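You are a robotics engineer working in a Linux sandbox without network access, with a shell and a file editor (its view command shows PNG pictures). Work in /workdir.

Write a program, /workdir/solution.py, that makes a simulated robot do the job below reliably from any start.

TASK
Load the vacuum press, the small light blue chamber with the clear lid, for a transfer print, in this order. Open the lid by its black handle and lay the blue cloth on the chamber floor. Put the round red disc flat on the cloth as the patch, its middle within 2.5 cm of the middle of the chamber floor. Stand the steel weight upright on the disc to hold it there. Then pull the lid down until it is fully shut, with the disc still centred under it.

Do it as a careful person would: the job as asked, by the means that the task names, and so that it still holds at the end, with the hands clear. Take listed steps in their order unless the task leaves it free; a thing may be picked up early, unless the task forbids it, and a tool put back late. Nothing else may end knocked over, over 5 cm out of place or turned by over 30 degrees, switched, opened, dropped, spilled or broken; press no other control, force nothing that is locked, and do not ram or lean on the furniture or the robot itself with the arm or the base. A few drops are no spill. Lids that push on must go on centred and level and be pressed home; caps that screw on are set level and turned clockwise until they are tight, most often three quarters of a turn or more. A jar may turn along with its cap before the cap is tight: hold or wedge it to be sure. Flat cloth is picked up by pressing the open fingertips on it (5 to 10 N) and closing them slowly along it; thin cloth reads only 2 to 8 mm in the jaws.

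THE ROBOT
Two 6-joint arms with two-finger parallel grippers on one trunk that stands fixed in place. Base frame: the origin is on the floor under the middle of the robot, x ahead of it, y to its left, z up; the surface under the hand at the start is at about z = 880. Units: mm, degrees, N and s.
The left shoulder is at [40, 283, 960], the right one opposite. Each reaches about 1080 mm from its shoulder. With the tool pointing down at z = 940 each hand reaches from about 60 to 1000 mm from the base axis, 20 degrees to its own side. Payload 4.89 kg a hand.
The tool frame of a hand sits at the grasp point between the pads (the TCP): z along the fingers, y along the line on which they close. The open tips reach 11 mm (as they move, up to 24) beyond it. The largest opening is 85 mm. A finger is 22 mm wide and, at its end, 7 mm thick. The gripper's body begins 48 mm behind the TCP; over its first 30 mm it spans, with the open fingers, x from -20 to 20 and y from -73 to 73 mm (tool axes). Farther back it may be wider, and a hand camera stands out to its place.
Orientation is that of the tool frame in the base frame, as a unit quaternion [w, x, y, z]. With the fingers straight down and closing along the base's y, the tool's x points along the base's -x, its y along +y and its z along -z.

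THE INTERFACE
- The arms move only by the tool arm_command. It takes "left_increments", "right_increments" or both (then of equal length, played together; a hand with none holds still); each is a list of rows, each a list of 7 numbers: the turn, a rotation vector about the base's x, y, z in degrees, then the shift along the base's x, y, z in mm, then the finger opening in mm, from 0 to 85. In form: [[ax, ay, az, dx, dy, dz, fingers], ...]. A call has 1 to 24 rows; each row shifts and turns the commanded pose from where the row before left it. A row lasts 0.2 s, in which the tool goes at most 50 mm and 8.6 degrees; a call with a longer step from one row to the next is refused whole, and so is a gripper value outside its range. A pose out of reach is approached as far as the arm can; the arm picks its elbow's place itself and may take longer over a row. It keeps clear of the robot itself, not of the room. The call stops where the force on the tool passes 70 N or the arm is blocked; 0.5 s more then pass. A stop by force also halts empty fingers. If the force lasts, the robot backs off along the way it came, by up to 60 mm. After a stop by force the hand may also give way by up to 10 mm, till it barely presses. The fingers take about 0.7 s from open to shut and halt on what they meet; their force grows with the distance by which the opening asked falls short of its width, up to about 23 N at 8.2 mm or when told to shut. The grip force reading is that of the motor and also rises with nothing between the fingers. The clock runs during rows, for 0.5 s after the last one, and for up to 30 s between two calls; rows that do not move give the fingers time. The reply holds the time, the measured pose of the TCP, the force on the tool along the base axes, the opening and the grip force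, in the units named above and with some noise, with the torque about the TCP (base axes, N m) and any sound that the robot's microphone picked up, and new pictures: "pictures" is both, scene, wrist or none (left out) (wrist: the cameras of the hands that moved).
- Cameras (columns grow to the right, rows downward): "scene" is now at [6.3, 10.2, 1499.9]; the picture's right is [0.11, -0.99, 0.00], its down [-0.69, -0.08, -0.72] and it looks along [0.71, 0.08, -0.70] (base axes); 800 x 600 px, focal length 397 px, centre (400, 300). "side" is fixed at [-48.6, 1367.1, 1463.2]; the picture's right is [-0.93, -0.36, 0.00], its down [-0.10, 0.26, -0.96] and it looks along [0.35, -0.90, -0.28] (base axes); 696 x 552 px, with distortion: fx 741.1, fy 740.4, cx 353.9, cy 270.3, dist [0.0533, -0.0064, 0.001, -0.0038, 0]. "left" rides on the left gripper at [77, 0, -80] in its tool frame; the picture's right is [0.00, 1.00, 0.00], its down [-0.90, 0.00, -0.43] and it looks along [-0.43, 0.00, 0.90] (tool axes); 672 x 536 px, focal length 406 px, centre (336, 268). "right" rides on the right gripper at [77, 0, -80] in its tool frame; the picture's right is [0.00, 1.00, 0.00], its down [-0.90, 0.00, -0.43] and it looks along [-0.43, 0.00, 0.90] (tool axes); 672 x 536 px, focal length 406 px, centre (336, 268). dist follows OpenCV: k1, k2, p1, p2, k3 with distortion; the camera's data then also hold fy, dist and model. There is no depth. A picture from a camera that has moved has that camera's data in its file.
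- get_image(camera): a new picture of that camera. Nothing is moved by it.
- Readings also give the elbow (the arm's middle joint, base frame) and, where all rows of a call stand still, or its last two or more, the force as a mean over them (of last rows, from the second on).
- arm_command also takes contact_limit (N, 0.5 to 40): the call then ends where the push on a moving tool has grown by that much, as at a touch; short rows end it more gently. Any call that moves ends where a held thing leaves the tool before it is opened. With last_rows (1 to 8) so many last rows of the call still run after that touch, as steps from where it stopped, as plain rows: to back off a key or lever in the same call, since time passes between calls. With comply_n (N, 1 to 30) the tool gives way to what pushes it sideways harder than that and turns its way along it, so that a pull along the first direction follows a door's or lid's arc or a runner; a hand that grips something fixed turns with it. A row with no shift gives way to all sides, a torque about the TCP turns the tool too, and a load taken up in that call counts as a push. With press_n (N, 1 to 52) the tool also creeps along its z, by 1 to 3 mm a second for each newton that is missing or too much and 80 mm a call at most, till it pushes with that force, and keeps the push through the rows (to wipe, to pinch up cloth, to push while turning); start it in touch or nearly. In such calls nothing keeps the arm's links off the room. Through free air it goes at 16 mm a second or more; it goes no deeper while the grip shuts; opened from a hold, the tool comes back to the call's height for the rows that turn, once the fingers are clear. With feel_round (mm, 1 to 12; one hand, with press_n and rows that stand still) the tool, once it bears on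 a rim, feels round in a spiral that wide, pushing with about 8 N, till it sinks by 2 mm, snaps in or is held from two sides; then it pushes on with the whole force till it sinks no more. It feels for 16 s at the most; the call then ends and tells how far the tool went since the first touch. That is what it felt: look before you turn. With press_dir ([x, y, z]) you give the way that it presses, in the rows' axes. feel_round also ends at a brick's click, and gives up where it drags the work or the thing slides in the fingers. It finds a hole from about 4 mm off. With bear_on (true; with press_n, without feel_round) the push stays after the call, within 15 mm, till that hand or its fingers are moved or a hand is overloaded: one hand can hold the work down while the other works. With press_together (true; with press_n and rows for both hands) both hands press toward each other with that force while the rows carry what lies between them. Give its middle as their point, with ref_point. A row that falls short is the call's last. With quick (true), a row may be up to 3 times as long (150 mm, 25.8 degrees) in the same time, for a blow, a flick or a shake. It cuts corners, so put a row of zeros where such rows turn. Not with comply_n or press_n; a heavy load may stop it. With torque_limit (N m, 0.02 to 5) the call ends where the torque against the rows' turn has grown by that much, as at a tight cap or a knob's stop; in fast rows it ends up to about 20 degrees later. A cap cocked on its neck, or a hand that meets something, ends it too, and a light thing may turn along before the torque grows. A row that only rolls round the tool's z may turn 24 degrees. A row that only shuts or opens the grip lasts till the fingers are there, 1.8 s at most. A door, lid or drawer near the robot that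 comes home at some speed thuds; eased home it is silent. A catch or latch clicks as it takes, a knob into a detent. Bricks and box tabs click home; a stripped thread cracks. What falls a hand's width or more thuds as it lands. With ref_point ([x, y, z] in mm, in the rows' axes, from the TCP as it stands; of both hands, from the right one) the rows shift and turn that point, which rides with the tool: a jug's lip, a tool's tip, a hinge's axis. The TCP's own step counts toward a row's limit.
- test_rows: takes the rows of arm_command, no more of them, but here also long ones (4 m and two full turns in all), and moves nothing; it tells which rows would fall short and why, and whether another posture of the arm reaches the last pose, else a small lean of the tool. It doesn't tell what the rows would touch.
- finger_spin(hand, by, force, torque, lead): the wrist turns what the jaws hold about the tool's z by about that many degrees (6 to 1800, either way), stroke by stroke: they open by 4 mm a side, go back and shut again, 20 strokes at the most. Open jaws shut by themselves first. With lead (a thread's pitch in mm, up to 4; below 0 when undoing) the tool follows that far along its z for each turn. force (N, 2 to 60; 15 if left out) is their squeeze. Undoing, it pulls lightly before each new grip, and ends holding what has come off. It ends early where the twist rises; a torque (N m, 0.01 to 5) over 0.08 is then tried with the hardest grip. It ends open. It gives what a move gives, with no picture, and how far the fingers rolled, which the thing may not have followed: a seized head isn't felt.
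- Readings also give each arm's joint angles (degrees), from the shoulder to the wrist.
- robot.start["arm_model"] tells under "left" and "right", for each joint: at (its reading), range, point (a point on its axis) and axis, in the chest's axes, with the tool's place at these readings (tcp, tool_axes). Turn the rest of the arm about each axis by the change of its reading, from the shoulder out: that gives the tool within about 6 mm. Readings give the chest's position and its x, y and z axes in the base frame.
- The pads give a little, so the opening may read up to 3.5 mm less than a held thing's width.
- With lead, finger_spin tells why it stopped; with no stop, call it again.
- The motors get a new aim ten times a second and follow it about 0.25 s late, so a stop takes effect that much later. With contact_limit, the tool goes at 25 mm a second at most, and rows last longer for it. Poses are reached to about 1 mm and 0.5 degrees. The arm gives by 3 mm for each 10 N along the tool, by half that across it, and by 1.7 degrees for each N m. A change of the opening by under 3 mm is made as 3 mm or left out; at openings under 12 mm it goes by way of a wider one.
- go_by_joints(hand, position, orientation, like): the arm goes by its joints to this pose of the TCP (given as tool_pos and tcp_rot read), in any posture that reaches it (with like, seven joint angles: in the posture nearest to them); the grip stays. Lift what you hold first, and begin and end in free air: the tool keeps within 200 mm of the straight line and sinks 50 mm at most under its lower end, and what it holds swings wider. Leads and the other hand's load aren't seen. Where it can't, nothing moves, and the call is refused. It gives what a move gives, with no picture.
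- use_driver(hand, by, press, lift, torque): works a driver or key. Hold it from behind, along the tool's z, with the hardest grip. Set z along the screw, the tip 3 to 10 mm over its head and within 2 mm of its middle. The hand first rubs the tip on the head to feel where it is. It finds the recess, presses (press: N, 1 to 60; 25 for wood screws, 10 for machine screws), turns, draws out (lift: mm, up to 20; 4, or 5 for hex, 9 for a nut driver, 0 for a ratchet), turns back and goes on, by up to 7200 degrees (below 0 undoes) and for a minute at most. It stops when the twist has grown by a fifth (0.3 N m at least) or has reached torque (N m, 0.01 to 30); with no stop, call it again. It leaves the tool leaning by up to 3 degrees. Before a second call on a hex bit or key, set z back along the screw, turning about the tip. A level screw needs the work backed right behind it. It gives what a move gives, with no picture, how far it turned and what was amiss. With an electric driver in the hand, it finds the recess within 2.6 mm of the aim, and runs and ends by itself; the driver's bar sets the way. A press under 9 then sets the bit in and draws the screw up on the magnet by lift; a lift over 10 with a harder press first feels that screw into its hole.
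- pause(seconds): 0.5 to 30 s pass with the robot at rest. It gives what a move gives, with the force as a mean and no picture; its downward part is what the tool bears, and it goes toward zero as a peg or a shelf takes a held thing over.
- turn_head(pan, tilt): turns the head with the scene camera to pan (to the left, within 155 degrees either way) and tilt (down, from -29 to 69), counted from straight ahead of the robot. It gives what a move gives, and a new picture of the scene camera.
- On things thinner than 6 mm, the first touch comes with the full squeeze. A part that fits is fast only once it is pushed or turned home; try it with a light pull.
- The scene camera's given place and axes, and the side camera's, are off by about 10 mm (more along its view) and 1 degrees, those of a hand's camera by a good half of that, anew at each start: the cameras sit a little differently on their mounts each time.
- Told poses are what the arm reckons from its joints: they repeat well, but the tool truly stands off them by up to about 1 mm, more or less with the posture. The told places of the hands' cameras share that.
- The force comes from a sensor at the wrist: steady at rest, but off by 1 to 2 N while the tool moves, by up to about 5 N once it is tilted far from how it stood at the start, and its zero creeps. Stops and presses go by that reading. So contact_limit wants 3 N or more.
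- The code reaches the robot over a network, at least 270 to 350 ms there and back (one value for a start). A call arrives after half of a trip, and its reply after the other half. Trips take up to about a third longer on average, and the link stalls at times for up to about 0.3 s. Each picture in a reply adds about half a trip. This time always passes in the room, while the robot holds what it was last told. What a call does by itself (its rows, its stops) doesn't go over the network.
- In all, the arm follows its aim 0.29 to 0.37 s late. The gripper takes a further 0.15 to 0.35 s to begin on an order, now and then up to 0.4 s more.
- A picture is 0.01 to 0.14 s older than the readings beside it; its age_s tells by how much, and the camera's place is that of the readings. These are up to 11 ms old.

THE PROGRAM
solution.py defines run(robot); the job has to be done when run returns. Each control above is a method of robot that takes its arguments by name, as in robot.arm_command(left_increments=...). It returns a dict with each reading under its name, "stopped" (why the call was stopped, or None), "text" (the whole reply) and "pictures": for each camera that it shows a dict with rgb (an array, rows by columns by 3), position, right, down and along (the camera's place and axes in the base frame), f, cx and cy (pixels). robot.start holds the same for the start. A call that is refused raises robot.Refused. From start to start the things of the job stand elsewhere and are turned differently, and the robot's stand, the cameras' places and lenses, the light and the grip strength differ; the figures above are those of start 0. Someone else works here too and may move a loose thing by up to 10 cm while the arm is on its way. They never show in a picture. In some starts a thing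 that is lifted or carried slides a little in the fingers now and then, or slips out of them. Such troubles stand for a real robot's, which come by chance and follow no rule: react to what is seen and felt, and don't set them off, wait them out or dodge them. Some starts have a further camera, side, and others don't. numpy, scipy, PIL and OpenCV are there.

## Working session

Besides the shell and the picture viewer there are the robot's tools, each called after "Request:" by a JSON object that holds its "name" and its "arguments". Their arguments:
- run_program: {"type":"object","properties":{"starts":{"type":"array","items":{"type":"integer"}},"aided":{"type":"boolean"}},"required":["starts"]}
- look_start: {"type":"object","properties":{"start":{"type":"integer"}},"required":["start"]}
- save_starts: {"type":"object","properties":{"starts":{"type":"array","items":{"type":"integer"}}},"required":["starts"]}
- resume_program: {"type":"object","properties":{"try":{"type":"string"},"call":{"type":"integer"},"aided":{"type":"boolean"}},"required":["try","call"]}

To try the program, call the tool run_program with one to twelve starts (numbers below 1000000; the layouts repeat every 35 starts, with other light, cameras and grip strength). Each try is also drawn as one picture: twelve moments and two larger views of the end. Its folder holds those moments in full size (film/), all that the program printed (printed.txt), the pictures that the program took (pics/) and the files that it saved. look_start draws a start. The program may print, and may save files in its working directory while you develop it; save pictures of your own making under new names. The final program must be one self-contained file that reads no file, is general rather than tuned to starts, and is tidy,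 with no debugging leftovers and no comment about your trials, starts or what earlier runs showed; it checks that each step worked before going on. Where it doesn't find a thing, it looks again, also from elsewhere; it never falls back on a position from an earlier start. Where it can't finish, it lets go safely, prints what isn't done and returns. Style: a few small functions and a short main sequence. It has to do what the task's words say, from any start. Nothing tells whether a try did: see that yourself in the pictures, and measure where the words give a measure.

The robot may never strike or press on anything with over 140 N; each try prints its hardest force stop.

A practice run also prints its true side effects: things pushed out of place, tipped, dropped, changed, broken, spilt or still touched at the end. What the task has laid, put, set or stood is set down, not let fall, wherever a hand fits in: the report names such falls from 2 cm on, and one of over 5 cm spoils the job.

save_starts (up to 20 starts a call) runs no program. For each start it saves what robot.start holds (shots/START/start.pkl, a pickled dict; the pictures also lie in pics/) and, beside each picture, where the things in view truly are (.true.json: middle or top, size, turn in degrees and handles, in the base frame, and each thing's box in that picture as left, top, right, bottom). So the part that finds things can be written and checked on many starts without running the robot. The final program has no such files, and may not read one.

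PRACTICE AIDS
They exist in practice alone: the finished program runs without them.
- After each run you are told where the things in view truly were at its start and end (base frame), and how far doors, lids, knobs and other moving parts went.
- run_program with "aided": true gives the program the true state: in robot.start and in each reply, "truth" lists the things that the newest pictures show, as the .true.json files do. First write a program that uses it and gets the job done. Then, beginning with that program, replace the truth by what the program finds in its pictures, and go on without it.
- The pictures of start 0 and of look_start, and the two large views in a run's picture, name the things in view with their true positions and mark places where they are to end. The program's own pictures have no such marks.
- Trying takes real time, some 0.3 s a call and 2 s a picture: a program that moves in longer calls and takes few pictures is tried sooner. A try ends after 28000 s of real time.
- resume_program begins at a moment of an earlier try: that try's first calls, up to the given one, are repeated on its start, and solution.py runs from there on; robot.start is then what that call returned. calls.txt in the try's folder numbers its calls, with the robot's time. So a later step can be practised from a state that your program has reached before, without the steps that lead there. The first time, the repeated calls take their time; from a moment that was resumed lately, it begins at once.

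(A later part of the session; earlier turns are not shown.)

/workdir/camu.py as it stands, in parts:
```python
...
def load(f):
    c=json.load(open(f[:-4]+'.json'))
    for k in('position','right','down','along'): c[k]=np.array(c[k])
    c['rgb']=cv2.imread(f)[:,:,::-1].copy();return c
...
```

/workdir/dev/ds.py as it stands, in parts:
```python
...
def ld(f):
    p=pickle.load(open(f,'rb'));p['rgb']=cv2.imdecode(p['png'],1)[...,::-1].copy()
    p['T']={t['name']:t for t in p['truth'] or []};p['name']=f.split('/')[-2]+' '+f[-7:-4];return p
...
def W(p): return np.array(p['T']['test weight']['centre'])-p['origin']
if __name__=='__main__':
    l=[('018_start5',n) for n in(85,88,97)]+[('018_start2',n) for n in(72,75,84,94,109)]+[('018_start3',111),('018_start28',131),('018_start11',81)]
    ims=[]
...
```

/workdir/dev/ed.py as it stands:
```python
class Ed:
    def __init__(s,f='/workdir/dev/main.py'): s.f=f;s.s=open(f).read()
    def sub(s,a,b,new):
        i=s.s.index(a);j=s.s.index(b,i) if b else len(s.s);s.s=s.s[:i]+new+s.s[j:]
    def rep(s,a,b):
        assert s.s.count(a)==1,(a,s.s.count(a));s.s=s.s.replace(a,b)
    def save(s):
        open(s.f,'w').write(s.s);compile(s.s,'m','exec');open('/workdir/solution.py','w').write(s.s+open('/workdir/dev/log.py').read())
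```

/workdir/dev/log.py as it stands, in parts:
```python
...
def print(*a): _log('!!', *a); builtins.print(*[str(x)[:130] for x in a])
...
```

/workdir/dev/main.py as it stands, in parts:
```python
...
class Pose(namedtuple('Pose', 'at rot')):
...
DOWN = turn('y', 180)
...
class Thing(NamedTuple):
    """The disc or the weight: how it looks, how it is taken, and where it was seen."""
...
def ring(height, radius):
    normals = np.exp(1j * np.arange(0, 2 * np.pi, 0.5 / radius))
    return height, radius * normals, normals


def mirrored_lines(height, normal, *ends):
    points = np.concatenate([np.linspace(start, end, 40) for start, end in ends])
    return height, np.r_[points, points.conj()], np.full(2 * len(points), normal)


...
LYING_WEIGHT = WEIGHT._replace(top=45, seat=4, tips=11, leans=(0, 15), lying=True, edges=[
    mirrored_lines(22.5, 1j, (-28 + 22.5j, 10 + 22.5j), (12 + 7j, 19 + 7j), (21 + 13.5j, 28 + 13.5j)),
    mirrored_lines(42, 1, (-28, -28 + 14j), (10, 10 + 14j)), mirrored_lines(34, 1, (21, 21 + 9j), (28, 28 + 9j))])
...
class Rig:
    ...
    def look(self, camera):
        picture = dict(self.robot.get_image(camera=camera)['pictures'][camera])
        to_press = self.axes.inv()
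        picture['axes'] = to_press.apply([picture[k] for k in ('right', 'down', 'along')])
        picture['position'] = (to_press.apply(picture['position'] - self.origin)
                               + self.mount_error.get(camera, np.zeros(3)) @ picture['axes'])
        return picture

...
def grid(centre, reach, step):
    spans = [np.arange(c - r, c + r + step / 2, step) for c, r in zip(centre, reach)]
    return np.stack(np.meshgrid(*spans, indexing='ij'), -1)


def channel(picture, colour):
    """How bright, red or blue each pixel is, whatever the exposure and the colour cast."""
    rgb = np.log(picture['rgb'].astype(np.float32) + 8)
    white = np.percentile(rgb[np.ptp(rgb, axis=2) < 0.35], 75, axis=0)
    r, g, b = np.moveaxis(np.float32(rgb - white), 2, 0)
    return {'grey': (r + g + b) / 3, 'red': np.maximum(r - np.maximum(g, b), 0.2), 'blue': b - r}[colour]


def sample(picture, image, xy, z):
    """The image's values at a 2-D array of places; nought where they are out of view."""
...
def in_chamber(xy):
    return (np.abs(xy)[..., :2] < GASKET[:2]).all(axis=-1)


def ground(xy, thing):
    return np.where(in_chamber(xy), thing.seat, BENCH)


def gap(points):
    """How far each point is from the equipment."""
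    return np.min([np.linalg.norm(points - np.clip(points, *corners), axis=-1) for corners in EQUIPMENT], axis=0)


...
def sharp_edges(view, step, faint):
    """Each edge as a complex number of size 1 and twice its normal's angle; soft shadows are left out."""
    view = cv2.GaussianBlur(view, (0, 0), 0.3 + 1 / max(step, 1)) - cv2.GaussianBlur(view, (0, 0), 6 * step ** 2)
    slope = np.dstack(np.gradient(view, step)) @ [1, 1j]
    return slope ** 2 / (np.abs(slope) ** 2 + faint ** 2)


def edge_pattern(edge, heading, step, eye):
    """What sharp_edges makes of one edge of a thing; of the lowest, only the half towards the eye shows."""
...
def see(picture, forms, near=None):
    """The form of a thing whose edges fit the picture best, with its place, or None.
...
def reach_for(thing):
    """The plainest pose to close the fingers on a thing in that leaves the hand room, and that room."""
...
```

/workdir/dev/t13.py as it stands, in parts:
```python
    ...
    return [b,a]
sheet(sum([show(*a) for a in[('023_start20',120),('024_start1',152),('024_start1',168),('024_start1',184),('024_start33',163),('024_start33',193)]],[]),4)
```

```bash
cd /workdir/dev; cat > t15.py <<'E'
from ds import *
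import main
from multiprocessing import Pool
from scipy import fft
cv2.setNumThreads(1)
def lines(h,*ends):
    P=[];N=[]
    for a,b in ends:
        q=np.linspace(a,b,30);P+=[q,q.conj()];N+=[np.full(60,1j*(b-a)/abs(b-a))]
    return h,np.concatenate(P),np.concatenate(N)
sides=lines(22.5,(-17+22.5j,19+22.5j),(20+7j,29+7j),(31.5+13.5j,37+13.5j))
bsides=lines(22.5,(-17+22.5j,19+22.5j))
stripes=lines(41,*[(-13+1j*y,14+1j*y) for y in range(1,19,2)])
rims=lines(41,(-17.5,-17.5+17j),(19,19+17j),(37,37+10j),(31.5,31.5+10j))
brims=lines(41,(-17.5,-17.5+17j),(19,19+17j))
knob=lines(31,(37,37+11j),(31.5,31.5+11j),(20+7j,29+7j),(31.5+13.5j,37+13.5j))
knobr=lines(33,(37,37+11j),(31.5,31.5+11j))
knob1=lines(33,(37,37+11j))
neck=lines(27,*[(22+1j*y,28+1j*y) for y in (1,3,5,7)])
knob2=lines(31,(37,37+11j),(31.5,31.5+11j),*[(22+1j*y,28+1j*y) for y in (1,3,5,7)])
E=dict(sides=sides,bsides=bsides,stripes=stripes,rims=rims,brims=brims,knob=knob,knobr=knobr,knob1=knob1,neck=neck,knob2=knob2)
V=['sides stripes rims','bsides stripes brims knob','sides stripes brims knobr','sides stripes brims knob1','bsides stripes brims knob2','bsides stripes brims knobr neck','stripes brims knob2']
C={}
def pt(k,h,step):
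    if (k,h,step) not in C:
        height,points,normals=E[k];spokes,spin=grid((0,0),(42,42),step),np.exp(1j*np.radians(h))
        d=np.abs((spokes@[1,1j])[...,None]-points*spin);b=np.exp(-.5*(d.min(2)/1.2)**2);C[k,h,step]=np.complex64(b*(normals[d.argmin(2)]*spin)**2/b.sum())
    return C[k,h,step]
def maps(picture,centre,reach,step):
    xy=grid(centre,reach,step);form=LYING_WEIGHT
    image,floor=channel(picture,'grey'),ground(xy,form)
    possible=(gap(np.dstack([xy,floor]))>18)&(xy[...,0]>-345)
    for c in('red','blue'): possible&=sample(picture,channel(picture,c),xy,floor+form.top)<.4
    M={}
    for k,e in E.items():
        v=np.complex64(sharp_edges(sample(picture,image,xy,floor+e[0]),step,.008))
        M[k]=np.maximum([signal.correlate(v,pt(k,h,step),'same','fft').real*possible for h in range(-180,180,10)],0)
    return xy,[np.prod([M[k] for k in v.split()],0)**(1/len(v.split())) for v in V]
HD={'018_start5':0,'023_start20':-120,'024_start1/look_15':-90,'024_start1/look_16':-100,'024_start1/look_18':-150,'024_start1/look_19':-150,'024_start1/look_2':-90,'024_start33/look_16':-90,'024_start33/look_17':-160,'024_start33/look_19':160,'024_start33/look_2':160}
def ev(a):
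    r,far=a;p=ld(r['f']);h=[v for k,v in HD.items() if k in r['f']][0];true=r['W'][:2]-9*np.array([np.cos(np.radians(h)),np.sin(np.radians(h))])
    xy,S=maps(p,(-130,0),(240,660),2) if far else maps(p,true,(125,125),1);o=[]
    near=np.linalg.norm(xy-true,axis=2);dh=np.abs((np.arange(-180,180,10)-h+180)%360-180)
    for s in S: o.append(((s*(near<14))[dh<25].max(),(s*(near<40))[dh>40].max(),(s*(near>40)).max()))
    return np.array(o)
if __name__=='__main__':
  idx=pickle.load(open('idx.pkl','rb'));seen=set();J=[];far=int(sys.argv[1])
  for r in idx:
    if r['Wt']>60 and r.get('Win') and (far or r['Wd']<300):
        p=ld(r['f']);key=(r['f'][:28],r['cam'],*np.round(p['position']/20),round(p['axes'][2][1],1))
        if key in seen: continue
        seen.add(key);J.append(r)
  R=Pool(2).map(ev,[(r,far) for r in J])
  print(V)
  for r,o in zip(J,R): print(r['f'][14:].replace('look_','')[:-4].ljust(15),r['cam'][0],round(r['Wd']),' | '.join('%2.0f %2.0f %2.0f'%tuple(x*100) for x in o))
  print((np.mean(R,0)*100).T)
E
time python t15.py 0; time python t15.py 1
```

```text
['sides stripes rims', 'bsides stripes brims knob', 'sides stripes brims knobr', 'sides stripes brims knob1', 'bsides stripes brims knob2', 'bsides stripes brims knobr neck', 'stripes brims knob2']
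018_start5/097  l 262 41 41 33 | 39 39 21 | 42 42 24 | 38 45 22 | 31 25 23 | 32 19 15 | 25 24 21
023_start20/120 l 295 34 40 21 | 42 31 14 | 32 26 18 | 38 29 17 | 46 24 12 | 35 22 11 | 42 19 18
024_start1/152  l 272 48 39 21 | 48 21 17 | 45 32 20 | 47 23 17 | 50 18 15 | 43 19 16 | 44 15 15
024_start1/166  l 271 50 43 26 | 48 27 23 | 42 32 23 | 50 26 22 | 50 19 19 | 41 15 10 | 45 17 21
024_start1/168  l 272 40 31 10 | 38 19  9 | 33 27  8 | 41 19 10 | 38 16  8 | 33 16  7 | 39 13  8
024_start1/184  l 270 40 45 20 | 43 38 15 | 39 42 17 | 43 37 17 | 44 27 16 | 37 22 13 | 39 24 20
024_start1/186  l 273 42 32 13 | 41 21 12 | 41 31 11 | 38 28 11 | 42 20 11 | 42 18  8 | 41 19 18
024_start1/212  l 276 47 37 29 | 47 24 27 | 44 32 28 | 46 25 27 | 50 18 23 | 43 13 16 | 45 15 24
024_start33/163 l 280 49 40 21 | 49 16 16 | 45 25 19 | 46 16 17 | 50 16 15 | 44 17 15 | 47 14 14
024_start33/177 l 280 38 36 30 | 43 32 26 | 42 31 30 | 43 24 27 | 45 22 21 | 42 21 12 | 41 19 22
024_start33/179 l 279 37 29  9 | 38 17  8 | 38 27  7 | 34 19  8 | 37 18  8 | 34 20  7 | 35 15  8
024_start33/193 l 278 39 27 35 | 44 23 32 | 40 20 34 | 45 20 34 | 44 18 31 | 39 17 26 | 43 22 29
024_start33/195 l 279 38 31 37 | 43 23 34 | 41 17 30 | 45 19 44 | 42 19 33 | 40 17 27 | 42 20 28
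024_start33/197 l 258 39 31 35 | 39 34 33 | 38 36 31 | 41 31 36 | 41 26 33 | 38 26 20 | 38 26 31
[[41.4 43.  40.1 42.3 43.6 38.8 40.3]
 [35.8 26.1 29.9 25.8 20.5 18.7 18.7]
 [24.3 20.5 21.4 22.1 19.  14.5 19.9]]
['sides stripes rims', 'bsides stripes brims knob', 'sides stripes brims knobr', 'sides stripes brims knob1', 'bsides stripes brims knob2', 'bsides stripes brims knobr neck', 'stripes brims knob2']
018_start5/097  l 262 54 44 26 | 49 47 24 | 49 48 27 | 44 52 26 | 37 46 23 | 38 26 20 | 31 40 25
018_start5/103  s 818 45 42 38 | 46 34 31 | 42 35 37 | 42 34 36 | 46 33 34 | 45 20 29 | 40 24 32
018_start5/105  s 840 39 36 30 | 44 23 22 | 43 25 24 | 43 27 28 | 45 24 24 | 46 22 30 | 40 19 27
018_start5/107  s 827 42 34 38 | 39 27 30 | 33 22 36 | 34 21 34 | 38 17 33 | 38 13 30 | 31 16 34
018_start5/111  l 513  6 25 35 |  7 20 31 |  7 20 34 |  5 21 36 |  9 19 35 |  9 19 35 |  5 17 35
018_start5/116  r 516  9 27 31 |  9 20 26 |  6 27 37 |  3 27 37 |  7 15 29 |  6 12 33 |  4 21 32
023_start20/100 s 726 38 36 30 | 37 28 26 | 35 28 27 | 35 23 29 | 40 24 26 | 30 22 26 | 40 20 27
023_start20/102 s 739 36 38 36 | 46 28 26 | 36 22 31 | 41 24 33 | 46 29 26 | 37 18 30 | 42 23 35
023_start20/104 s 739 44 36 33 | 46 25 28 | 47 34 32 | 42 32 32 | 44 22 31 | 34 25 26 | 44 21 29
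023_start20/108 l 401 47 41 41 | 41 37 37 | 44 42 38 | 40 40 38 | 44 36 37 | 42 25 40 | 36 31 34
023_start20/117 r 405 30 42 27 | 40 36 25 | 30 26 24 | 44 27 30 | 44 43 29 | 36 30 28 | 39 37 34
023_start20/120 l 295 47 38 34 | 49 35 39 | 43 34 44 | 44 26 45 | 49 35 42 | 38 33 47 | 44 28 39
023_start20/143 r 405 32 41 29 | 41 34 25 | 34 27 27 | 44 27 30 | 45 43 29 | 39 30 30 | 39 36 34
024_start1/152  l 272 47 38 37 | 45 25 38 | 40 35 43 | 40 22 43 | 45 23 42 | 41 25 44 | 40 24 38
024_start1/162  l 368 43 45 36 | 39 40 33 | 34 43 37 | 39 40 38 | 44 29 35 | 38 21 39 | 37 25 41
024_start1/166  l 271 49 45 38 | 46 38 39 | 42 44 42 | 44 40 39 | 49 28 42 | 39 21 46 | 47 22 39
024_start1/168  l 272 49 45 36 | 42 39 26 | 33 45 32 | 39 43 33 | 40 26 29 | 34 25 31 | 34 21 45
024_start1/184  l 270 40 42 30 | 41 38 33 | 37 42 26 | 37 45 26 | 45 35 36 | 39 34 28 | 42 32 34
024_start1/186  l 273 42 35 27 | 41 30 25 | 40 36 29 | 42 30 28 | 44 23 25 | 43 23 29 | 41 22 30
024_start1/191  s 767 34 46 42 | 32 36 31 | 18 29 35 | 30 33 34 | 29 37 33 | 21 30 29 | 27 33 32
024_start1/193  s 792 37 48 32 | 27 40 33 | 24 39 33 | 27 43 32 | 24 41 28 | 22 43 27 | 23 34 29
024_start1/210  s 736 43 35 42 | 43 27 33 | 44 29 41 | 42 27 40 | 48 24 32 | 31 23 36 | 46 21 36
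024_start1/212  l 276 48 39 41 | 45 25 36 | 45 37 37 | 42 27 38 | 47 19 39 | 43 17 39 | 44 25 45
024_start33/163 l 280 47 41 36 | 43 30 37 | 43 38 44 | 40 36 45 | 47 21 40 | 39 21 46 | 42 22 38
024_start33/173 l 371 49 45 41 | 46 38 37 | 47 45 37 | 41 45 37 | 51 28 38 | 47 21 35 | 48 25 44
024_start33/177 l 280 39 45 30 | 40 40 32 | 38 43 36 | 41 43 35 | 48 34 35 | 43 34 35 | 44 30 38
024_start33/179 l 279 43 39 30 | 41 34 25 | 40 38 27 | 40 37 27 | 43 26 23 | 42 23 24 | 43 23 29
024_start33/193 l 278 46 44 30 | 48 34 24 | 42 41 26 | 50 44 28 | 51 25 23 | 45 25 22 | 50 28 20
024_start33/195 l 279 51 48 29 | 46 41 28 | 46 41 24 | 55 39 32 | 52 25 28 | 49 24 27 | 52 25 25
024_start33/197 l 258 48 49 25 | 45 47 23 | 46 52 26 | 46 52 23 | 50 39 27 | 48 29 23 | 46 35 30
024_start33/202 s 808 33 39 40 | 40 25 33 | 33 19 34 | 43 26 33 | 40 27 37 | 33 22 31 | 52 25 38
024_start33/204 s 826 36 37 33 | 35 26 29 | 34 23 32 | 40 27 35 | 37 27 31 | 32 27 36 | 47 31 35
024_start33/206 s 818 26 37 38 | 37 25 30 | 30 31 32 | 37 32 34 | 35 27 32 | 27 30 32 | 37 30 31
024_start33/212 l 507 28 31 30 | 32 35 26 | 25 38 32 | 34 40 31 | 34 36 28 | 27 39 30 | 34 35 34
024_start33/217 r 495 38 41 27 | 41 34 28 | 34 35 25 | 42 36 27 | 42 32 28 | 39 32 25 | 47 33 28
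[[39.6 39.6 36.2 38.6 41.1 36.  38.8]
 [39.8 32.6 34.6 33.9 29.1 25.3 26.8]
 [33.6 30.  32.7 33.5 31.7 31.9 33.6]]
real	0m10.888s
user	0m17.557s
sys	0m1.530s

real	0m41.707s
user	1m4.371s
sys	0m6.363s
```

```bash
cd /workdir/dev; cat > e6.py <<'E'
from ed import Ed
e=Ed()
e.sub("def mirrored_lines(","# ---------------------------------------------------------------- moving",'''def mirrored_lines(height, *ends):
    points = np.concatenate([np.linspace(start, end, 30) for start, end in ends])
    normals = np.repeat([1j * (end - start) / abs(end - start) for start, end in ends], 30)
    return height, np.r_[points, points.conj()], np.r_[normals, normals.conj()]


DISC = Thing('disc', 'red', [ring(0, 25), ring(8, 25)], top=8, seat=1, over=88, width=50, tips=1)
WEIGHT = Thing('weight', 'grey', [ring(0, 22.5), ring(38, 22.5), ring(55, 13.5)],
               top=55, seat=9, over=106, width=45, tips=6)
LYING_WEIGHT = WEIGHT._replace(top=45, seat=4, tips=12, leans=(-15, 0, 15, 30), lying=True, edges=[
    mirrored_lines(22.5, (-17 + 22.5j, 19 + 22.5j)),                                        # sides
    mirrored_lines(41, (-17.5, -17.5 + 17j), (19, 19 + 17j)),                               # ends
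    mirrored_lines(41, *[(-13 + 1j * y, 14 + 1j * y) for y in range(1, 19, 2)]),            # streaks of light
    mirrored_lines(31, (37, 37 + 11j), (31.5, 31.5 + 11j),
                   *[(22 + 1j * y, 28 + 1j * y) for y in range(1, 9, 2)])])                 # knob and neck


''')
e.rep("grid((0, 0), (36, 36), step)","grid((0, 0), (42, 42), step)")
e.rep('''            fit = sum(signal.correlate(view, pattern, 'same', 'fft').real for view, pattern in zip(views, patterns))
            fit *= possible / np.abs(patterns).sum()
''','''            sizes = np.abs(patterns).sum(axis=(1, 2), keepdims=True)
            fits = possible * [signal.correlate(*pair, 'same', 'fft').real for pair in zip(views, patterns)]
            if form.lying:      # straight edges abound, so each part has to fit
                fit = 1.25 * np.maximum(fits / sizes, 0).prod(axis=0) ** (1 / len(fits))
            else:
                fit = fits.sum(axis=0) / sizes.sum()
''')
e.save()
E
python e6.py
cat > t16.py <<'E'
from ds import *
from multiprocessing import Pool
cv2.setNumThreads(1)
idx=pickle.load(open('idx.pkl','rb'))
def top(l): 
    m=max((m for m in see.maps if m[0]==l),key=lambda m:m[3].max());return m[3].max(),*m[2].reshape(-1,2)[m[3].argmax()]
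def ev(r):
    p=ld(r['f']);see(p,[WEIGHT,LYING_WEIGHT],r['W']);return top(False)+top(True)
if __name__=='__main__':
    J=[r for r in idx if r.get('Win') and r['cam']!='scene' and r['Wd']<330 and r['Wd']>180 and r['down']<-.8 and r['W'][2]<15]
    R=np.array(Pool(2).map(ev,J));ly=np.array([r['Wt']>60 for r in J])
    print(len(J));u=R[~ly]
    print('upright: own',np.percentile(u[:,0],[0,2,10,50])*100,'lying',np.percentile(u[:,3],[50,90,98,100])*100)
    for r,o in zip(J,R):
        if r['Wt']>60 or o[3]>o[0]-.12 or o[0]<.45 or o[3]>.38: print(r['f'][14:],r['Wt'],r['W'],'%.2f %.0f %.0f | %.2f %.0f %.0f'%tuple(o))
E
time python t16.py
```

```text
249
upright: own [38.8 57.7 61.7 66.8] lying [33.8 38.3 40.  41.7]
018_start3/look_096.pkl 1 [-2.  2.  9.] 0.71 -4 3 | 0.42 -39 2
018_start3/look_111.pkl 1 [-2.  2.  9.] 0.70 -3 3 | 0.40 -27 1
018_start3/look_127.pkl 1 [-2.  2.  9.] 0.68 -3 3 | 0.39 -27 1
018_start3/look_159.pkl 1 [-2.  2.  9.] 0.68 -4 4 | 0.39 -27 1
018_start3/look_175.pkl 1 [-2.  2.  9.] 0.69 -3 3 | 0.40 -27 1
018_start3/look_191.pkl 1 [-2.  2.  9.] 0.70 -3 3 | 0.39 -27 1
018_start3/look_207.pkl 1 [-2.  2.  9.] 0.67 -3 4 | 0.40 -27 1
018_start31/look_088.pkl 0 [-240.1  413.5  -20. ] 0.67 -239 415 | 0.41 -231 408
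018_start31/look_097.pkl 0 [-3.8  1.1  8. ] 0.71 -4 1 | 0.38 -39 1
018_start31/look_112.pkl 0 [-3.8  1.1  8. ] 0.70 -3 1 | 0.39 -1 -7
018_start4/look_099.pkl 0 [-238.3  418.7  -20. ] 0.68 -238 419 | 0.39 -240 413
018_start5/look_097.pkl 89 [-8.5 -8.   3. ] 0.46 -19 -2 | 0.38 -23 -2
018_start5/look_100.pkl 89 [-8.5 -8.   3. ] 0.46 -19 -2 | 0.39 -22 -3
018_start5/look_109.pkl 89 [-8.5 -8.   3. ] 0.46 -19 -6 | 0.40 -22 -3
018_start5/look_121.pkl 89 [-8.5 -8.   3. ] 0.46 -19 -2 | 0.40 -22 -3
018_start5/look_130.pkl 89 [-8.5 -8.   3. ] 0.46 -19 -2 | 0.39 -22 -3
018_start5/look_131.pkl 89 [-8.5 -8.   3. ] 0.46 -19 -2 | 0.40 -22 -3
018_start5/look_143.pkl 89 [-8.5 -8.   3. ] 0.47 -19 -2 | 0.40 -22 -3
018_start5/look_152.pkl 89 [-8.5 -8.   3. ] 0.45 -19 -2 | 0.40 -23 -2
018_start5/look_164.pkl 89 [-8.5 -8.   3. ] 0.45 -19 -3 | 0.40 -22 -3
018_start5/look_173.pkl 89 [-8.5 -8.   3. ] 0.45 -19 -6 | 0.38 -22 -3
018_start5/look_185.pkl 89 [-8.5 -8.   3. ] 0.46 -19 -6 | 0.40 -22 -2
018_start5/look_194.pkl 89 [-8.5 -8.   3. ] 0.46 -20 -6 | 0.40 -22 -3
018_start5/look_206.pkl 89 [-8.5 -8.   3. ] 0.45 -19 -6 | 0.40 -22 -2
018_start5/look_215.pkl 89 [-8.5 -8.   3. ] 0.45 -19 -2 | 0.39 -23 -2
018_start5/look_227.pkl 89 [-8.5 -8.   3. ] 0.46 -19 -2 | 0.39 -22 -3
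018_start5/look_236.pkl 89 [-8.5 -8.   3. ] 0.45 -19 -2 | 0.38 -22 -3
020_start10/look_117.pkl 0 [-0.4  1.1  8. ] 0.66 -1 1 | 0.39 -3 -6
020_start3/look_072.pkl 0 [-103.7  161.6  -20. ] 0.61 -104 164 | 0.39 -66 71
020_start7/look_094.pkl 0 [-1.4  3.7  8. ] 0.75 -1 8 | 0.38 -2 1
021_start11/look_014.pkl 0 [-15.1 405.4 -20. ] 0.39 -14 409 | 0.39 -20 402
021_start11/look_032.pkl 0 [-165.4  190.6  -20. ] 0.68 -165 194 | 0.40 -160 188
021_start11/look_041.pkl 0 [-165.4  190.6  -20. ] 0.68 -165 194 | 0.41 -160 188
021_start11/look_050.pkl 0 [-165.4  190.6  -20. ] 0.68 -165 194 | 0.40 -159 188
023_start14/look_096.pkl 0 [-244.2   22.9  -20. ] 0.66 -244 24 | 0.38 -179 61
023_start16/look_095.pkl 0 [1.7 1.5 9. ] 0.71 1 2 | 0.38 -34 -1
023_start18/look_104.pkl 1 [-0.3 -1.2  9. ] 0.69 -0 -2 | 0.39 3 -10
023_start20/look_120.pkl 90 [-207.3  -40.5  -25. ] 0.31 -204 -31 | 0.57 -199 -31
023_start20/look_168.pkl 90 [-207.3  -40.5  -25. ] 0.29 -201 -31 | 0.59 -199 -31
023_start20/look_194.pkl 90 [-207.3  -40.5  -25. ] 0.31 -202 -30 | 0.56 -199 -31
023_start20/look_220.pkl 90 [-207.3  -40.5  -25. ] 0.29 -201 -31 | 0.58 -200 -31
023_start20/look_246.pkl 90 [-207.3  -40.5  -25. ] 0.29 -201 -31 | 0.58 -199 -31
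023_start24/look_090.pkl 1 [ 0.3 -2.1  9. ] 0.67 0 -3 | 0.38 -15 -14
023_start26/look_106.pkl 0 [-2.7 -0.2  9. ] 0.66 -3 -0 | 0.38 -3 -7
024_start1/look_144.pkl 0 [-213.8  -20.4  -20. ] 0.50 -214 -17 | 0.40 -284 34
024_start1/look_152.pkl 90 [-215.8  -10.4  -25. ] 0.40 -225 2 | 0.62 -214 -1
024_start1/look_166.pkl 90 [-238.2  100.7  -25. ] 0.44 -237 114 | 0.63 -233 110
024_start1/look_168.pkl 90 [-238.2  100.7  -25. ] 0.32 -232 112 | 0.48 -236 110
024_start1/look_170.pkl 90 [-238.2  100.7  -25. ] 0.25 -244 108 | 0.41 -234 111
024_start1/look_184.pkl 90 [-187.6   21.5  -25. ] 0.36 -175 30 | 0.56 -177 26
024_start1/look_186.pkl 90 [-187.6   21.5  -25. ] 0.38 -175 26 | 0.53 -182 33
024_start1/look_195.pkl 90 [-187.6   21.5  -25. ] 0.25 -175 28 | 0.52 -177 26
024_start1/look_212.pkl 90 [-226.9  -31.3  -25. ] 0.40 -236 -18 | 0.62 -225 -21
024_start33/look_141.pkl 0 [-167.5  268.2  -20. ] 0.66 -167 267 | 0.38 -163 260
024_start33/look_163.pkl 90 [-216.2   -5.2  -25. ] 0.40 -226 8 | 0.62 -215 5
024_start33/look_177.pkl 90 [-252.6   42.5  -25. ] 0.30 -246 50 | 0.56 -243 46
024_start33/look_179.pkl 90 [-252.6   42.5  -25. ] 0.33 -241 47 | 0.47 -244 48
024_start33/look_181.pkl 90 [-252.6   42.5  -25. ] 0.32 -239 48 | 0.52 -242 47
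024_start33/look_193.pkl 90 [-47.4  26.3  -5. ] 0.27 -50 21 | 0.55 -36 23
024_start33/look_195.pkl 90 [-47.4  26.3  -5. ] 0.27 -78 26 | 0.53 -36 23
024_start33/look_197.pkl 90 [-47.4  26.3  -5. ] 0.34 -34 23 | 0.52 -33 31
024_start33/look_199.pkl 90 [-47.4  26.3  -5. ] 0.27 -50 21 | 0.52 -38 18
024_start33/look_208.pkl 90 [-47.4  26.3  -5. ] 0.28 -50 21 | 0.53 -37 19
024_start33/look_228.pkl 90 [-47.4  26.3  -5. ] 0.27 -50 21 | 0.54 -36 23
024_start33/look_229.pkl 90 [-47.4  26.3  -5. ] 0.26 -50 21 | 0.53 -36 23
024_start33/look_232.pkl 90 [-47.4  26.3  -5. ] 0.29 -50 21 | 0.55 -36 23
024_start33/look_241.pkl 90 [-47.4  26.3  -5. ] 0.28 -50 21 | 0.55 -36 23
024_start33/look_261.pkl 90 [-47.4  26.3  -5. ] 0.28 -51 21 | 0.54 -36 23
024_start33/look_262.pkl 90 [-47.4  26.3  -5. ] 0.27 -51 21 | 0.53 -36 23
024_start33/look_265.pkl 90 [-47.4  26.3  -5. ] 0.29 -50 21 | 0.53 -35 24
024_start33/look_274.pkl 90 [-47.4  26.3  -5. ] 0.28 -50 21 | 0.53 -37 18
024_start33/look_294.pkl 90 [-47.4  26.3  -5. ] 0.25 -50 21 | 0.51 -37 19
024_start33/look_295.pkl 90 [-47.4  26.3  -5. ] 0.25 -41 19 | 0.52 -36 23
real	4m17.856s
user	7m4.111s
sys	1m13.508s
```

```bash
cd /workdir/dev; cat > t17.py <<'E'
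from ds import *
from multiprocessing import Pool
cv2.setNumThreads(1)
idx=pickle.load(open('idx.pkl','rb'))
def fits(picture,form,near):
    centre, reach, step = ((-130, 0), (240, 660), 2) if near is None else (near[:2], (125, 125), 1)
    xy=grid(centre,reach,step);image, floor = channel(picture, form.colour), ground(xy, form)
    possible = (gap(np.dstack([xy, floor])) > 18) & (xy[..., 0] > -345)
    for colour in {'red', 'blue'} - {form.colour}: possible &= sample(picture, channel(picture, colour), xy, floor + form.top) < 0.4
    views = [sharp_edges(sample(picture, image, xy, floor + edge[0]), step, 0.008 if form.colour == 'grey' else 0.03) for edge in form.edges]
    patterns = [edge_pattern(edge, 0, step, picture['position'][:2] - centre) for edge in form.edges]
    sizes = np.abs(patterns).sum(axis=(1, 2), keepdims=True)
    f = possible * [signal.correlate(*pair, 'same', 'fft').real for pair in zip(views, patterns)]
    g=np.maximum(f/sizes,0)
    return xy,[f.sum(0)/sizes.sum(),g.prod(0)**(1/len(g)),(g**(sizes/sizes.sum())).prod(0)]
def ev(a):
    r,k,far=a;p=ld(r['f']);xy,S=fits(p,WEIGHT if k=='W' else DISC,None if far else r[k]);d=np.linalg.norm(xy-r[k][:2],axis=2)
    return [((s*(d<(22 if far or r[k+'t']>60 else 10))).max(),(s*(d>(40 if far else 15))).max()) for s in S]
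if __name__=='__main__':
  for k in 'WD':
   for name,far,sel in(('above',0,lambda r:r['cam']!='scene' and 180<r[k+'d']<330 and r['down']<-.8),('close',0,lambda r:r['cam']!='scene' and r[k+'d']<=180 and r['down']<-.8),('scene',1,lambda r:r['cam']=='scene'),('farhand',1,lambda r:r['cam']!='scene' and 330<r[k+'d']<500 and r['down']<-.8)):
    J=[r for r in idx if r.get(k+'in') and sel(r) and r[k][2]<15 and not(k=='D' and np.hypot(*(r['W']-r['D'])[:2])<40)]
    R=np.array(Pool(2).map(ev,[(r,k,far) for r in J]))*100;ly=np.array([r[k+'t']>60 and k=='W' for r in J])
    print(k,name,len(J))
    for i in range(3): print('   true',np.percentile(R[~ly,i,0],[0,2,10,25,50]),'false',np.percentile(R[~ly,i,1],[50,90,98,100]),'on lying',np.percentile(R[ly,i].max(1),[50,90,100]) if ly.any() else '')
E
time python t17.py
```

```text
W above 249
   true [38.8 57.7 61.7 64.4 66.8] false [32.3 41.5 45.  48.1] on lying [32.6 45.7 46.9]
   true [28.8 53.3 56.8 60.3 65.4] false [26.1 39.7 44.  47.2] on lying [31.1 43.2 43.8]
   true [32.2 56.1 59.  61.7 66. ] false [27.6 39.6 44.4 47.8] on lying [32.  44.6 45.7]
W close 3
   true [57.2 57.3 57.7 58.4 59.6] false [26.7 27.3 27.4 27.5] on lying 
   true [54.5 54.7 55.6 57.2 59.9] false [26.  27.  27.2 27.3] on lying 
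   true [56.5 56.6 57.1 57.9 59.4] false [21.8 22.6 22.7 22.8] on lying 
W scene 248
   true [18.3 21.  56.7 61.3 71.2] false [29.1 39.7 41.5 42.9] on lying [36.9 41.5 47.3]
   true [12.7 14.7 50.3 61.5 72.4] false [21.8 25.2 29.4 30.8] on lying [35.1 41.8 44.8]
   true [13.2 15.9 53.7 60.8 71. ] false [21.7 25.8 30.  31.1] on lying [35.2 40.2 42. ]
W farhand 43
   true [36.4 37.4 41.6 50.5 63.2] false [31.2 33.2 42.9 49.2] on lying [33.7 43.3 46.2]
   true [33.5 34.2 38.  49.9 58.5] false [26.2 30.7 31.  31.1] on lying [32.1 42.7 44.6]
   true [33.2 34.  36.8 49.  61.3] false [27.  30.2 31.1 31.1] on lying [31.7 41.6 45.2]
D above 205
   true [ 5.2 57.7 70.6 77.4 80.7] false [22.2 32.  37.1 45.9] on lying 
   true [ 3.6 55.3 70.8 77.6 80.3] false [22.9 33.5 37.8 47.8] on lying 
   true [ 4.3 56.5 70.5 77.4 80.6] false [20.2 30.6 33.5 45.3] on lying 
D close 63
   true [19.4 19.6 68.1 84.7 86.4] false [32.4 44.9 53.1 64.9] on lying 
   true [ 9.   9.3 68.5 83.9 85.4] false [31.3 47.1 55.1 66.5] on lying 
   true [ 9.7  9.9 68.1 84.7 86.2] false [30.2 44.1 52.8 64.6] on lying 
D scene 244
   true [ 9.9 10.2 39.7 53.1 67.7] false [22.3 26.2 28.1 31.6] on lying 
   true [ 2.   2.4 35.9 56.2 68.1] false [23.3 26.8 29.5 31.4] on lying 
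   true [ 2.   2.3 36.9 51.2 67.2] false [21.8 24.9 27.6 31.4] on lying 
D farhand 87
   true [ 0.   0.   0.  43.2 76.8] false [14.7 15.1 18.8 18.9] on lying 
   true [ 0.   0.   0.  44.8 77.8] false [15.3 15.8 19.7 20. ] on lying 
   true [ 0.   0.   0.  42.7 76.7] false [14.2 14.7 18.6 18.7] on lying 
real	2m3.173s
user	3m52.709s
sys	0m7.515s
```

```bash
cd /workdir/dev; cat > e6.py <<'E'
from ed import Ed
e=Ed()
e.rep("fit = 1.25 *","fit = 1.35 *")
e.rep("OVER_CHAMBER = Pose((-40, 0, 180), DOWN)","OVER_CHAMBER = Pose((-15, 0, 180), DOWN)")
e.save()
E
python e6.py
cat > t18.py <<'E'
from ds import *
from multiprocessing import Pool
def cls(a):
    k,x,y=a;T={'D':DISC,'W':WEIGHT,'L':LYING_WEIGHT}[k];xy=np.array([x,y]);t=T._replace(at=np.array([x,y,float(ground(xy,T))]))
    if gap(t.at+[0,0,5])<(25 if k=='D' else 22) : return '#'
    if k=='L': 
        return str(min(9,sum(reach_for(t._replace(yaws=[h]))[1]>=3 for h in range(-80,81,20))))
    if in_chamber(xy): return '.' if reach_for(t._replace(leans=(0,10,20)))[1]>=3 else 'X'
    if reach_for(t)[1]>=20: return '.'
    b=t._replace(width=0, tips=t.top, leans=(0, 15, 30, 40)) if k=='D' else t._replace(width=27, tips=40, leans=(-15, 0, 15, 30, 45))
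    return 'b' if reach_for(b)[1]>=3 else 'X'
if __name__=='__main__':
  P=Pool(2)
  for k in 'DWL':
    ys=range(700,-700,-12) if k!='L' else range(150,-150,-12)
    print(k,'y from',ys[0],'step -12')
    for x in range(72,-230,-12): print('%4d'%x,''.join(P.map(cls,[(k,x,y) for y in ys])))
E
time python t18.py
```

```text
D y from 700 step -12
  72 #####################bbbbb.................bbbbb##################################XXXXXX#############################
  60 ######################bbbb.................bbbbb#####XXXXXXXXXXX##################XXXXXX#############################
  48 ######################bbbbbbbbbbbbbb........bbbb#####XXX.....XXX##################XXXXXX#############################
  36 ######################bbbbbbbbbbbbbbbb......bbbb#####XX.......XX##################XXXXXX#############################
  24 ######################XXXXXXXXXXXbbbbbbb....bbbb#####X.........X##################XXXXXX#############################
  12 ######################XXXXXXXXXXXbbbbbbb....bbbb#####...........##################XXXXXX#############################
   0 ######################XXXXXXXXXXXXbbbbbbb..bbbbb#####...........##################XXXXXX#############################
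 -12 ######################XXXXXXXXXXXXXXXbbbb..bbbbb#####...........##################XXXXXX#############################
 -24 ######################XXXXXXXXXXXXXXXbbbbb.bbbbb#####...........##################XXXXXX#############################
 -36 ######################XXXXXXXXXXXXXXXbbbbb.bbbbb#####XXX......XX##################XXXXXX#############################
 -48 ######################XXXXXXXXXXXXXXbbbbbb.bbbbb#####XXXX....XXX##################XXXXXX#############################
 -60 ######################XXXXXXXXXXXXXXbbbbbb.bbbbb#####XXXX....XXX##################XXXXXX#############################
 -72 ######################Xbbbbbbbbbbbbbbbbbbb.bbbbb#####XXXX....XXX##################XXXXXX#############################
 -84 ######################bbbbbbbbbbbbbbbbbbbb..bbbb##################################XXXXXX#############################
 -96 ######################bbbbbbbbbbbbbbbbbbb...bbbb##################################XbXXbX#############################
-108 #####################bbbbbbbbbbbbbbbbbbb....bbbb##################################bbbbbb#############################
-120 bb##################bbbbbbbbbbbbbbbbbbbb....bbbb##################################bbbbbb#############################
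-132 bbbbbbbb#######bbbbbbbbbbbbbbbbbbbbbbbb......bbbbb################################bbbbbb#############################
-144 bbbbbbbbb######bbbbbbbb......................bbbbbbbbbbbbbbbbbbbbbbb############bbbbbbbbbb###########################
-156 bbbbbbbbbbbbbbbbbbbbbb........................bbbbbbbbbbbbbbbbbbbbbbbbb#######bbbbbbbbbbbbbbbbbbbbbbbbbbbbbbb#######b
-168 ..bbbbbbbbbbbbbbbbbb...........................bbbbbbbbbbbbbbbbbbbbbbbbb#####bbbbbbbbbbbbbbbbbbbbbbbbbbbbbbbb#######b
-180 ..................................................bbbbbbbbbbbbbbbbbbbbbbbbbbbbbbbbbb...bbbbbbbbbbbbbbbbbbbbbbb#####bb
-192 ...................................................................bbbbbbbbbbbbbbb......bbbbbbbbbbbbbbbbbbbbbbbbbbbbb
-204 ..........................................................................................................bbbbbbbbbbb
-216 ...........................................................................................................bbbbbbbbbb
-228 ............................................................................................................bbbbbbbbb
W y from 700 step -12
  72 b####################bbbbb.................bbbbbb#################################XXXXXX#############################
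  60 #####################bbbbb.................bbbbbb####XXXXXXXXXXXX#################XXXXXX#############################
  48 #####################bbbbbbbbbbbbbbb........bbbbb####XXX......XXX#################XXXXXX#############################
  36 #####################Xbbbbbbbbbbbbbbbb......bbbbb####XX.......XXX#################XXXXXX#############################
  24 #####################Xbbbbbbbbbbbbbbbbbb....bbbbb####X.........XX#################XXXXXX#############################
  12 #####################Xbbbbbbbbbbbbbbbbbb....bbbbb####............#################XXXXXX#############################
   0 #####################Xbbbbbbbbbbbbbbbbbbb..bbbbbb####............#################XXXXXX#############################
 -12 #####################Xbbbbbbbbbbbbbbbbbbb..bbbbbb####............#################XXXXXX#############################
 -24 #####################Xbbbbbbbbbbbbbbbbbbbb.bbbbbb####............#################XXXXXX#############################
 -36 #####################XXXXXXXXXXXXbbbbbbbbb.bbbbbb####XXX......XXX#################XXXXXX#############################
 -48 #####################XXXbbbbbbbbbbbbbbbbbb.bbbbbb####XXX.....XXXX#################XXXXXX#############################
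 -60 #####################XXXbbbbbbbbbbbbbbbbbb.bbbbbb####XXXX....XXXX#################XXXXXX#############################
 -72 #####################XXbbbbbbbbbbbbbbbbbbb.bbbbbb####XXXX....XXXX#################XXXXXX#############################
 -84 #####################Xbbbbbbbbbbbbbbbbbbbb..bbbbb#################################XXXXXX#############################
 -96 #####################Xbbbbbbbbbbbbbbbbbbb...bbbbb#################################XXbbXX#############################
-108 b####################bbbbbbbbbbbbbbbbbbb....bbbbb#################################XbbbbX#############################
-120 bbbbbbbXX######Xbbbbbbbbbbbbbbbbbbbbbbbb....bbbbb#################################Xbbbbb#############################
-132 bbbbbbbbb######bbbbbbbbbbbbbbbbbbbbbbbb......bbbbbbbbbbbbbbbbbbbbbX##############bbbbbbbb############################
-144 bbbbbbbbb######bbbbbbbb......................bbbbbbbbbbbbbbbbbbbbbbbbbX######XXbbbbbbbbbbbbbbbbbbbbbbbbbbbbXXX######X
-156 bbbbbbbbbbbbbbbbbbbbb..........................bbbbbbbbbbbbbbbbbbbbbbbbb#####bbbbbbbbbbbbbbbbbbbbbbbbbbbbbbbXX######X
-168 ................................................bbbbbbbbbbbbbbbbbbbbbbbbbbbbbbbbbbbbbbbbbbbbbbbbbbbbbbbbbbbbbb######b
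-180 ..................................................bbbbbbbbbbbbbbbbbbbbbbbbbbbbbbbbbb...bbbbbbbbbbbbbbbbbbbbbbb#####bb
-192 ...................................................................bbbbbbbbbbbbbbb......bbbbbbbbbbbbbbbbbbbbbbbbbbbbb
-204 ..........................................................................................................bbbbbbbbbbb
-216 ...........................................................................................................bbbbbbbbbb
-228 ............................................................................................................bbbbbbbbb
L y from 150 step -12
  72 310######################
  60 420####000133331000######
  48 422####001243342100######
  36 422####001155541100######
  24 422####002476663200######
  12 422####124699984211######
   0 422####224699995211######
 -12 422####224699996211######
 -24 422####224699996211######
 -36 422####001477773000######
 -48 422####000155551000######
 -60 522####000033330000######
 -72 532####000011110000######
 -84 532######################
 -96 642######################
-108 643######################
-120 755######################
-132 8664321111111111111000###
-144 8776543333333333333322100
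-156 9887766555555555554444332
-168 9998877777777777776666554
-180 9999999999999999888888765
-192 9999999999999999999999987
-204 9999999999999999999999999
-216 9999999999999999999999999
-228 9999999999999999999999999
real	0m28.584s
user	0m51.080s
sys	0m0.132s
```

```bash
cd /workdir; python - <<'E'
import glob,json,numpy as np
seen={}
for f in sorted(glob.glob('shots/*/pics/*.true.json')):
    d=json.load(open(f));d=d if isinstance(d,list) else d.get('things',d)
    s=int(f.split('/')[1])
    for t in d: seen.setdefault(s,{})[t['name']]=t
for s in sorted(seen):
    T=seen[s]
    try:
        F=np.array(T['vacuum chamber floor']['top'])
        print(s,*[(np.array(T[n]['centre'])-F)[:2].round().astype(int).tolist() if n in T else None for n in('metal disc','test weight','lens cloth')],end=' | ')
    except Exception as e: print(s,e)
E
```

```text
0 [-288, -527] [-150, 391] [-231, 5] | 1 [-213, -320] [-316, 447] [-231, 4] | 2 [-209, -321] [-313, 211] [-231, 5] | 3 [-305, -212] [-102, 162] [-231, 5] | 4 [-105, -293] [-110, 419] [-231, 4] | 5 [-162, -377] [-206, 337] [-231, 5] | 6 [-190, -152] [-238, 300] [-231, 4] | 7 [-254, -228] [-128, 238] [-231, 5] | 8 [-270, -332] [-313, 400] [-231, 4] | 9 [-171, -150] [-106, 213] [-231, 5] | 10 [-153, -330] [-234, 437] [-231, 5] | 11 [-175, -291] [-98, 414] [-231, 5] | 12 [-227, -275] [-309, 402] [-231, 5] | 13 [-295, -404] [-223, 454] [-231, 5] | 14 [-225, -361] [-249, 144] [-231, 5] | 15 [-286, -125] [-193, 262] [-231, 4] | 16 [-296, -187] [-156, 223] [-231, 4] | 17 [-203, -362] [-198, 178] [-231, 5] | 18 [-286, -201] [-277, 365] [-231, 4] | 19 [-173, -279] [-236, 334] [-231, 5] | 20 [-234, -218] [-157, 209] [-231, 4] | 21 [-267, -278] [-122, 292] [-231, 4] | 22 [-221, -194] [-250, 307] [-231, 5] | 23 [-152, -392] [-275, 204] [-231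, 5] | 24 [-228, -151] [-274, 452] [-231, 4] | 25 [-293, -135] [-208, 476] [-231, 4] | 26 [-279, -209] [-283, 247] [-231, 4] | 27 [-192, -417] [-232, 232] [-231, 4] | 28 [-207, -437] [-131, 427] [-231, 4] | 29 [-201, -434] [-172, 138] [-231, 5] | 30 [-176, -260] [-207, 222] [-231, 4] | 31 [-282, -408] [-112, 412] [-231, 5] | 32 [-259, -318] [-235, 148] [-231, 5] | 33 [-197, -442] [-165, 270] [-231, 5] | 34 [-285, -241] [-153, 238] [-231, 5] | 
```

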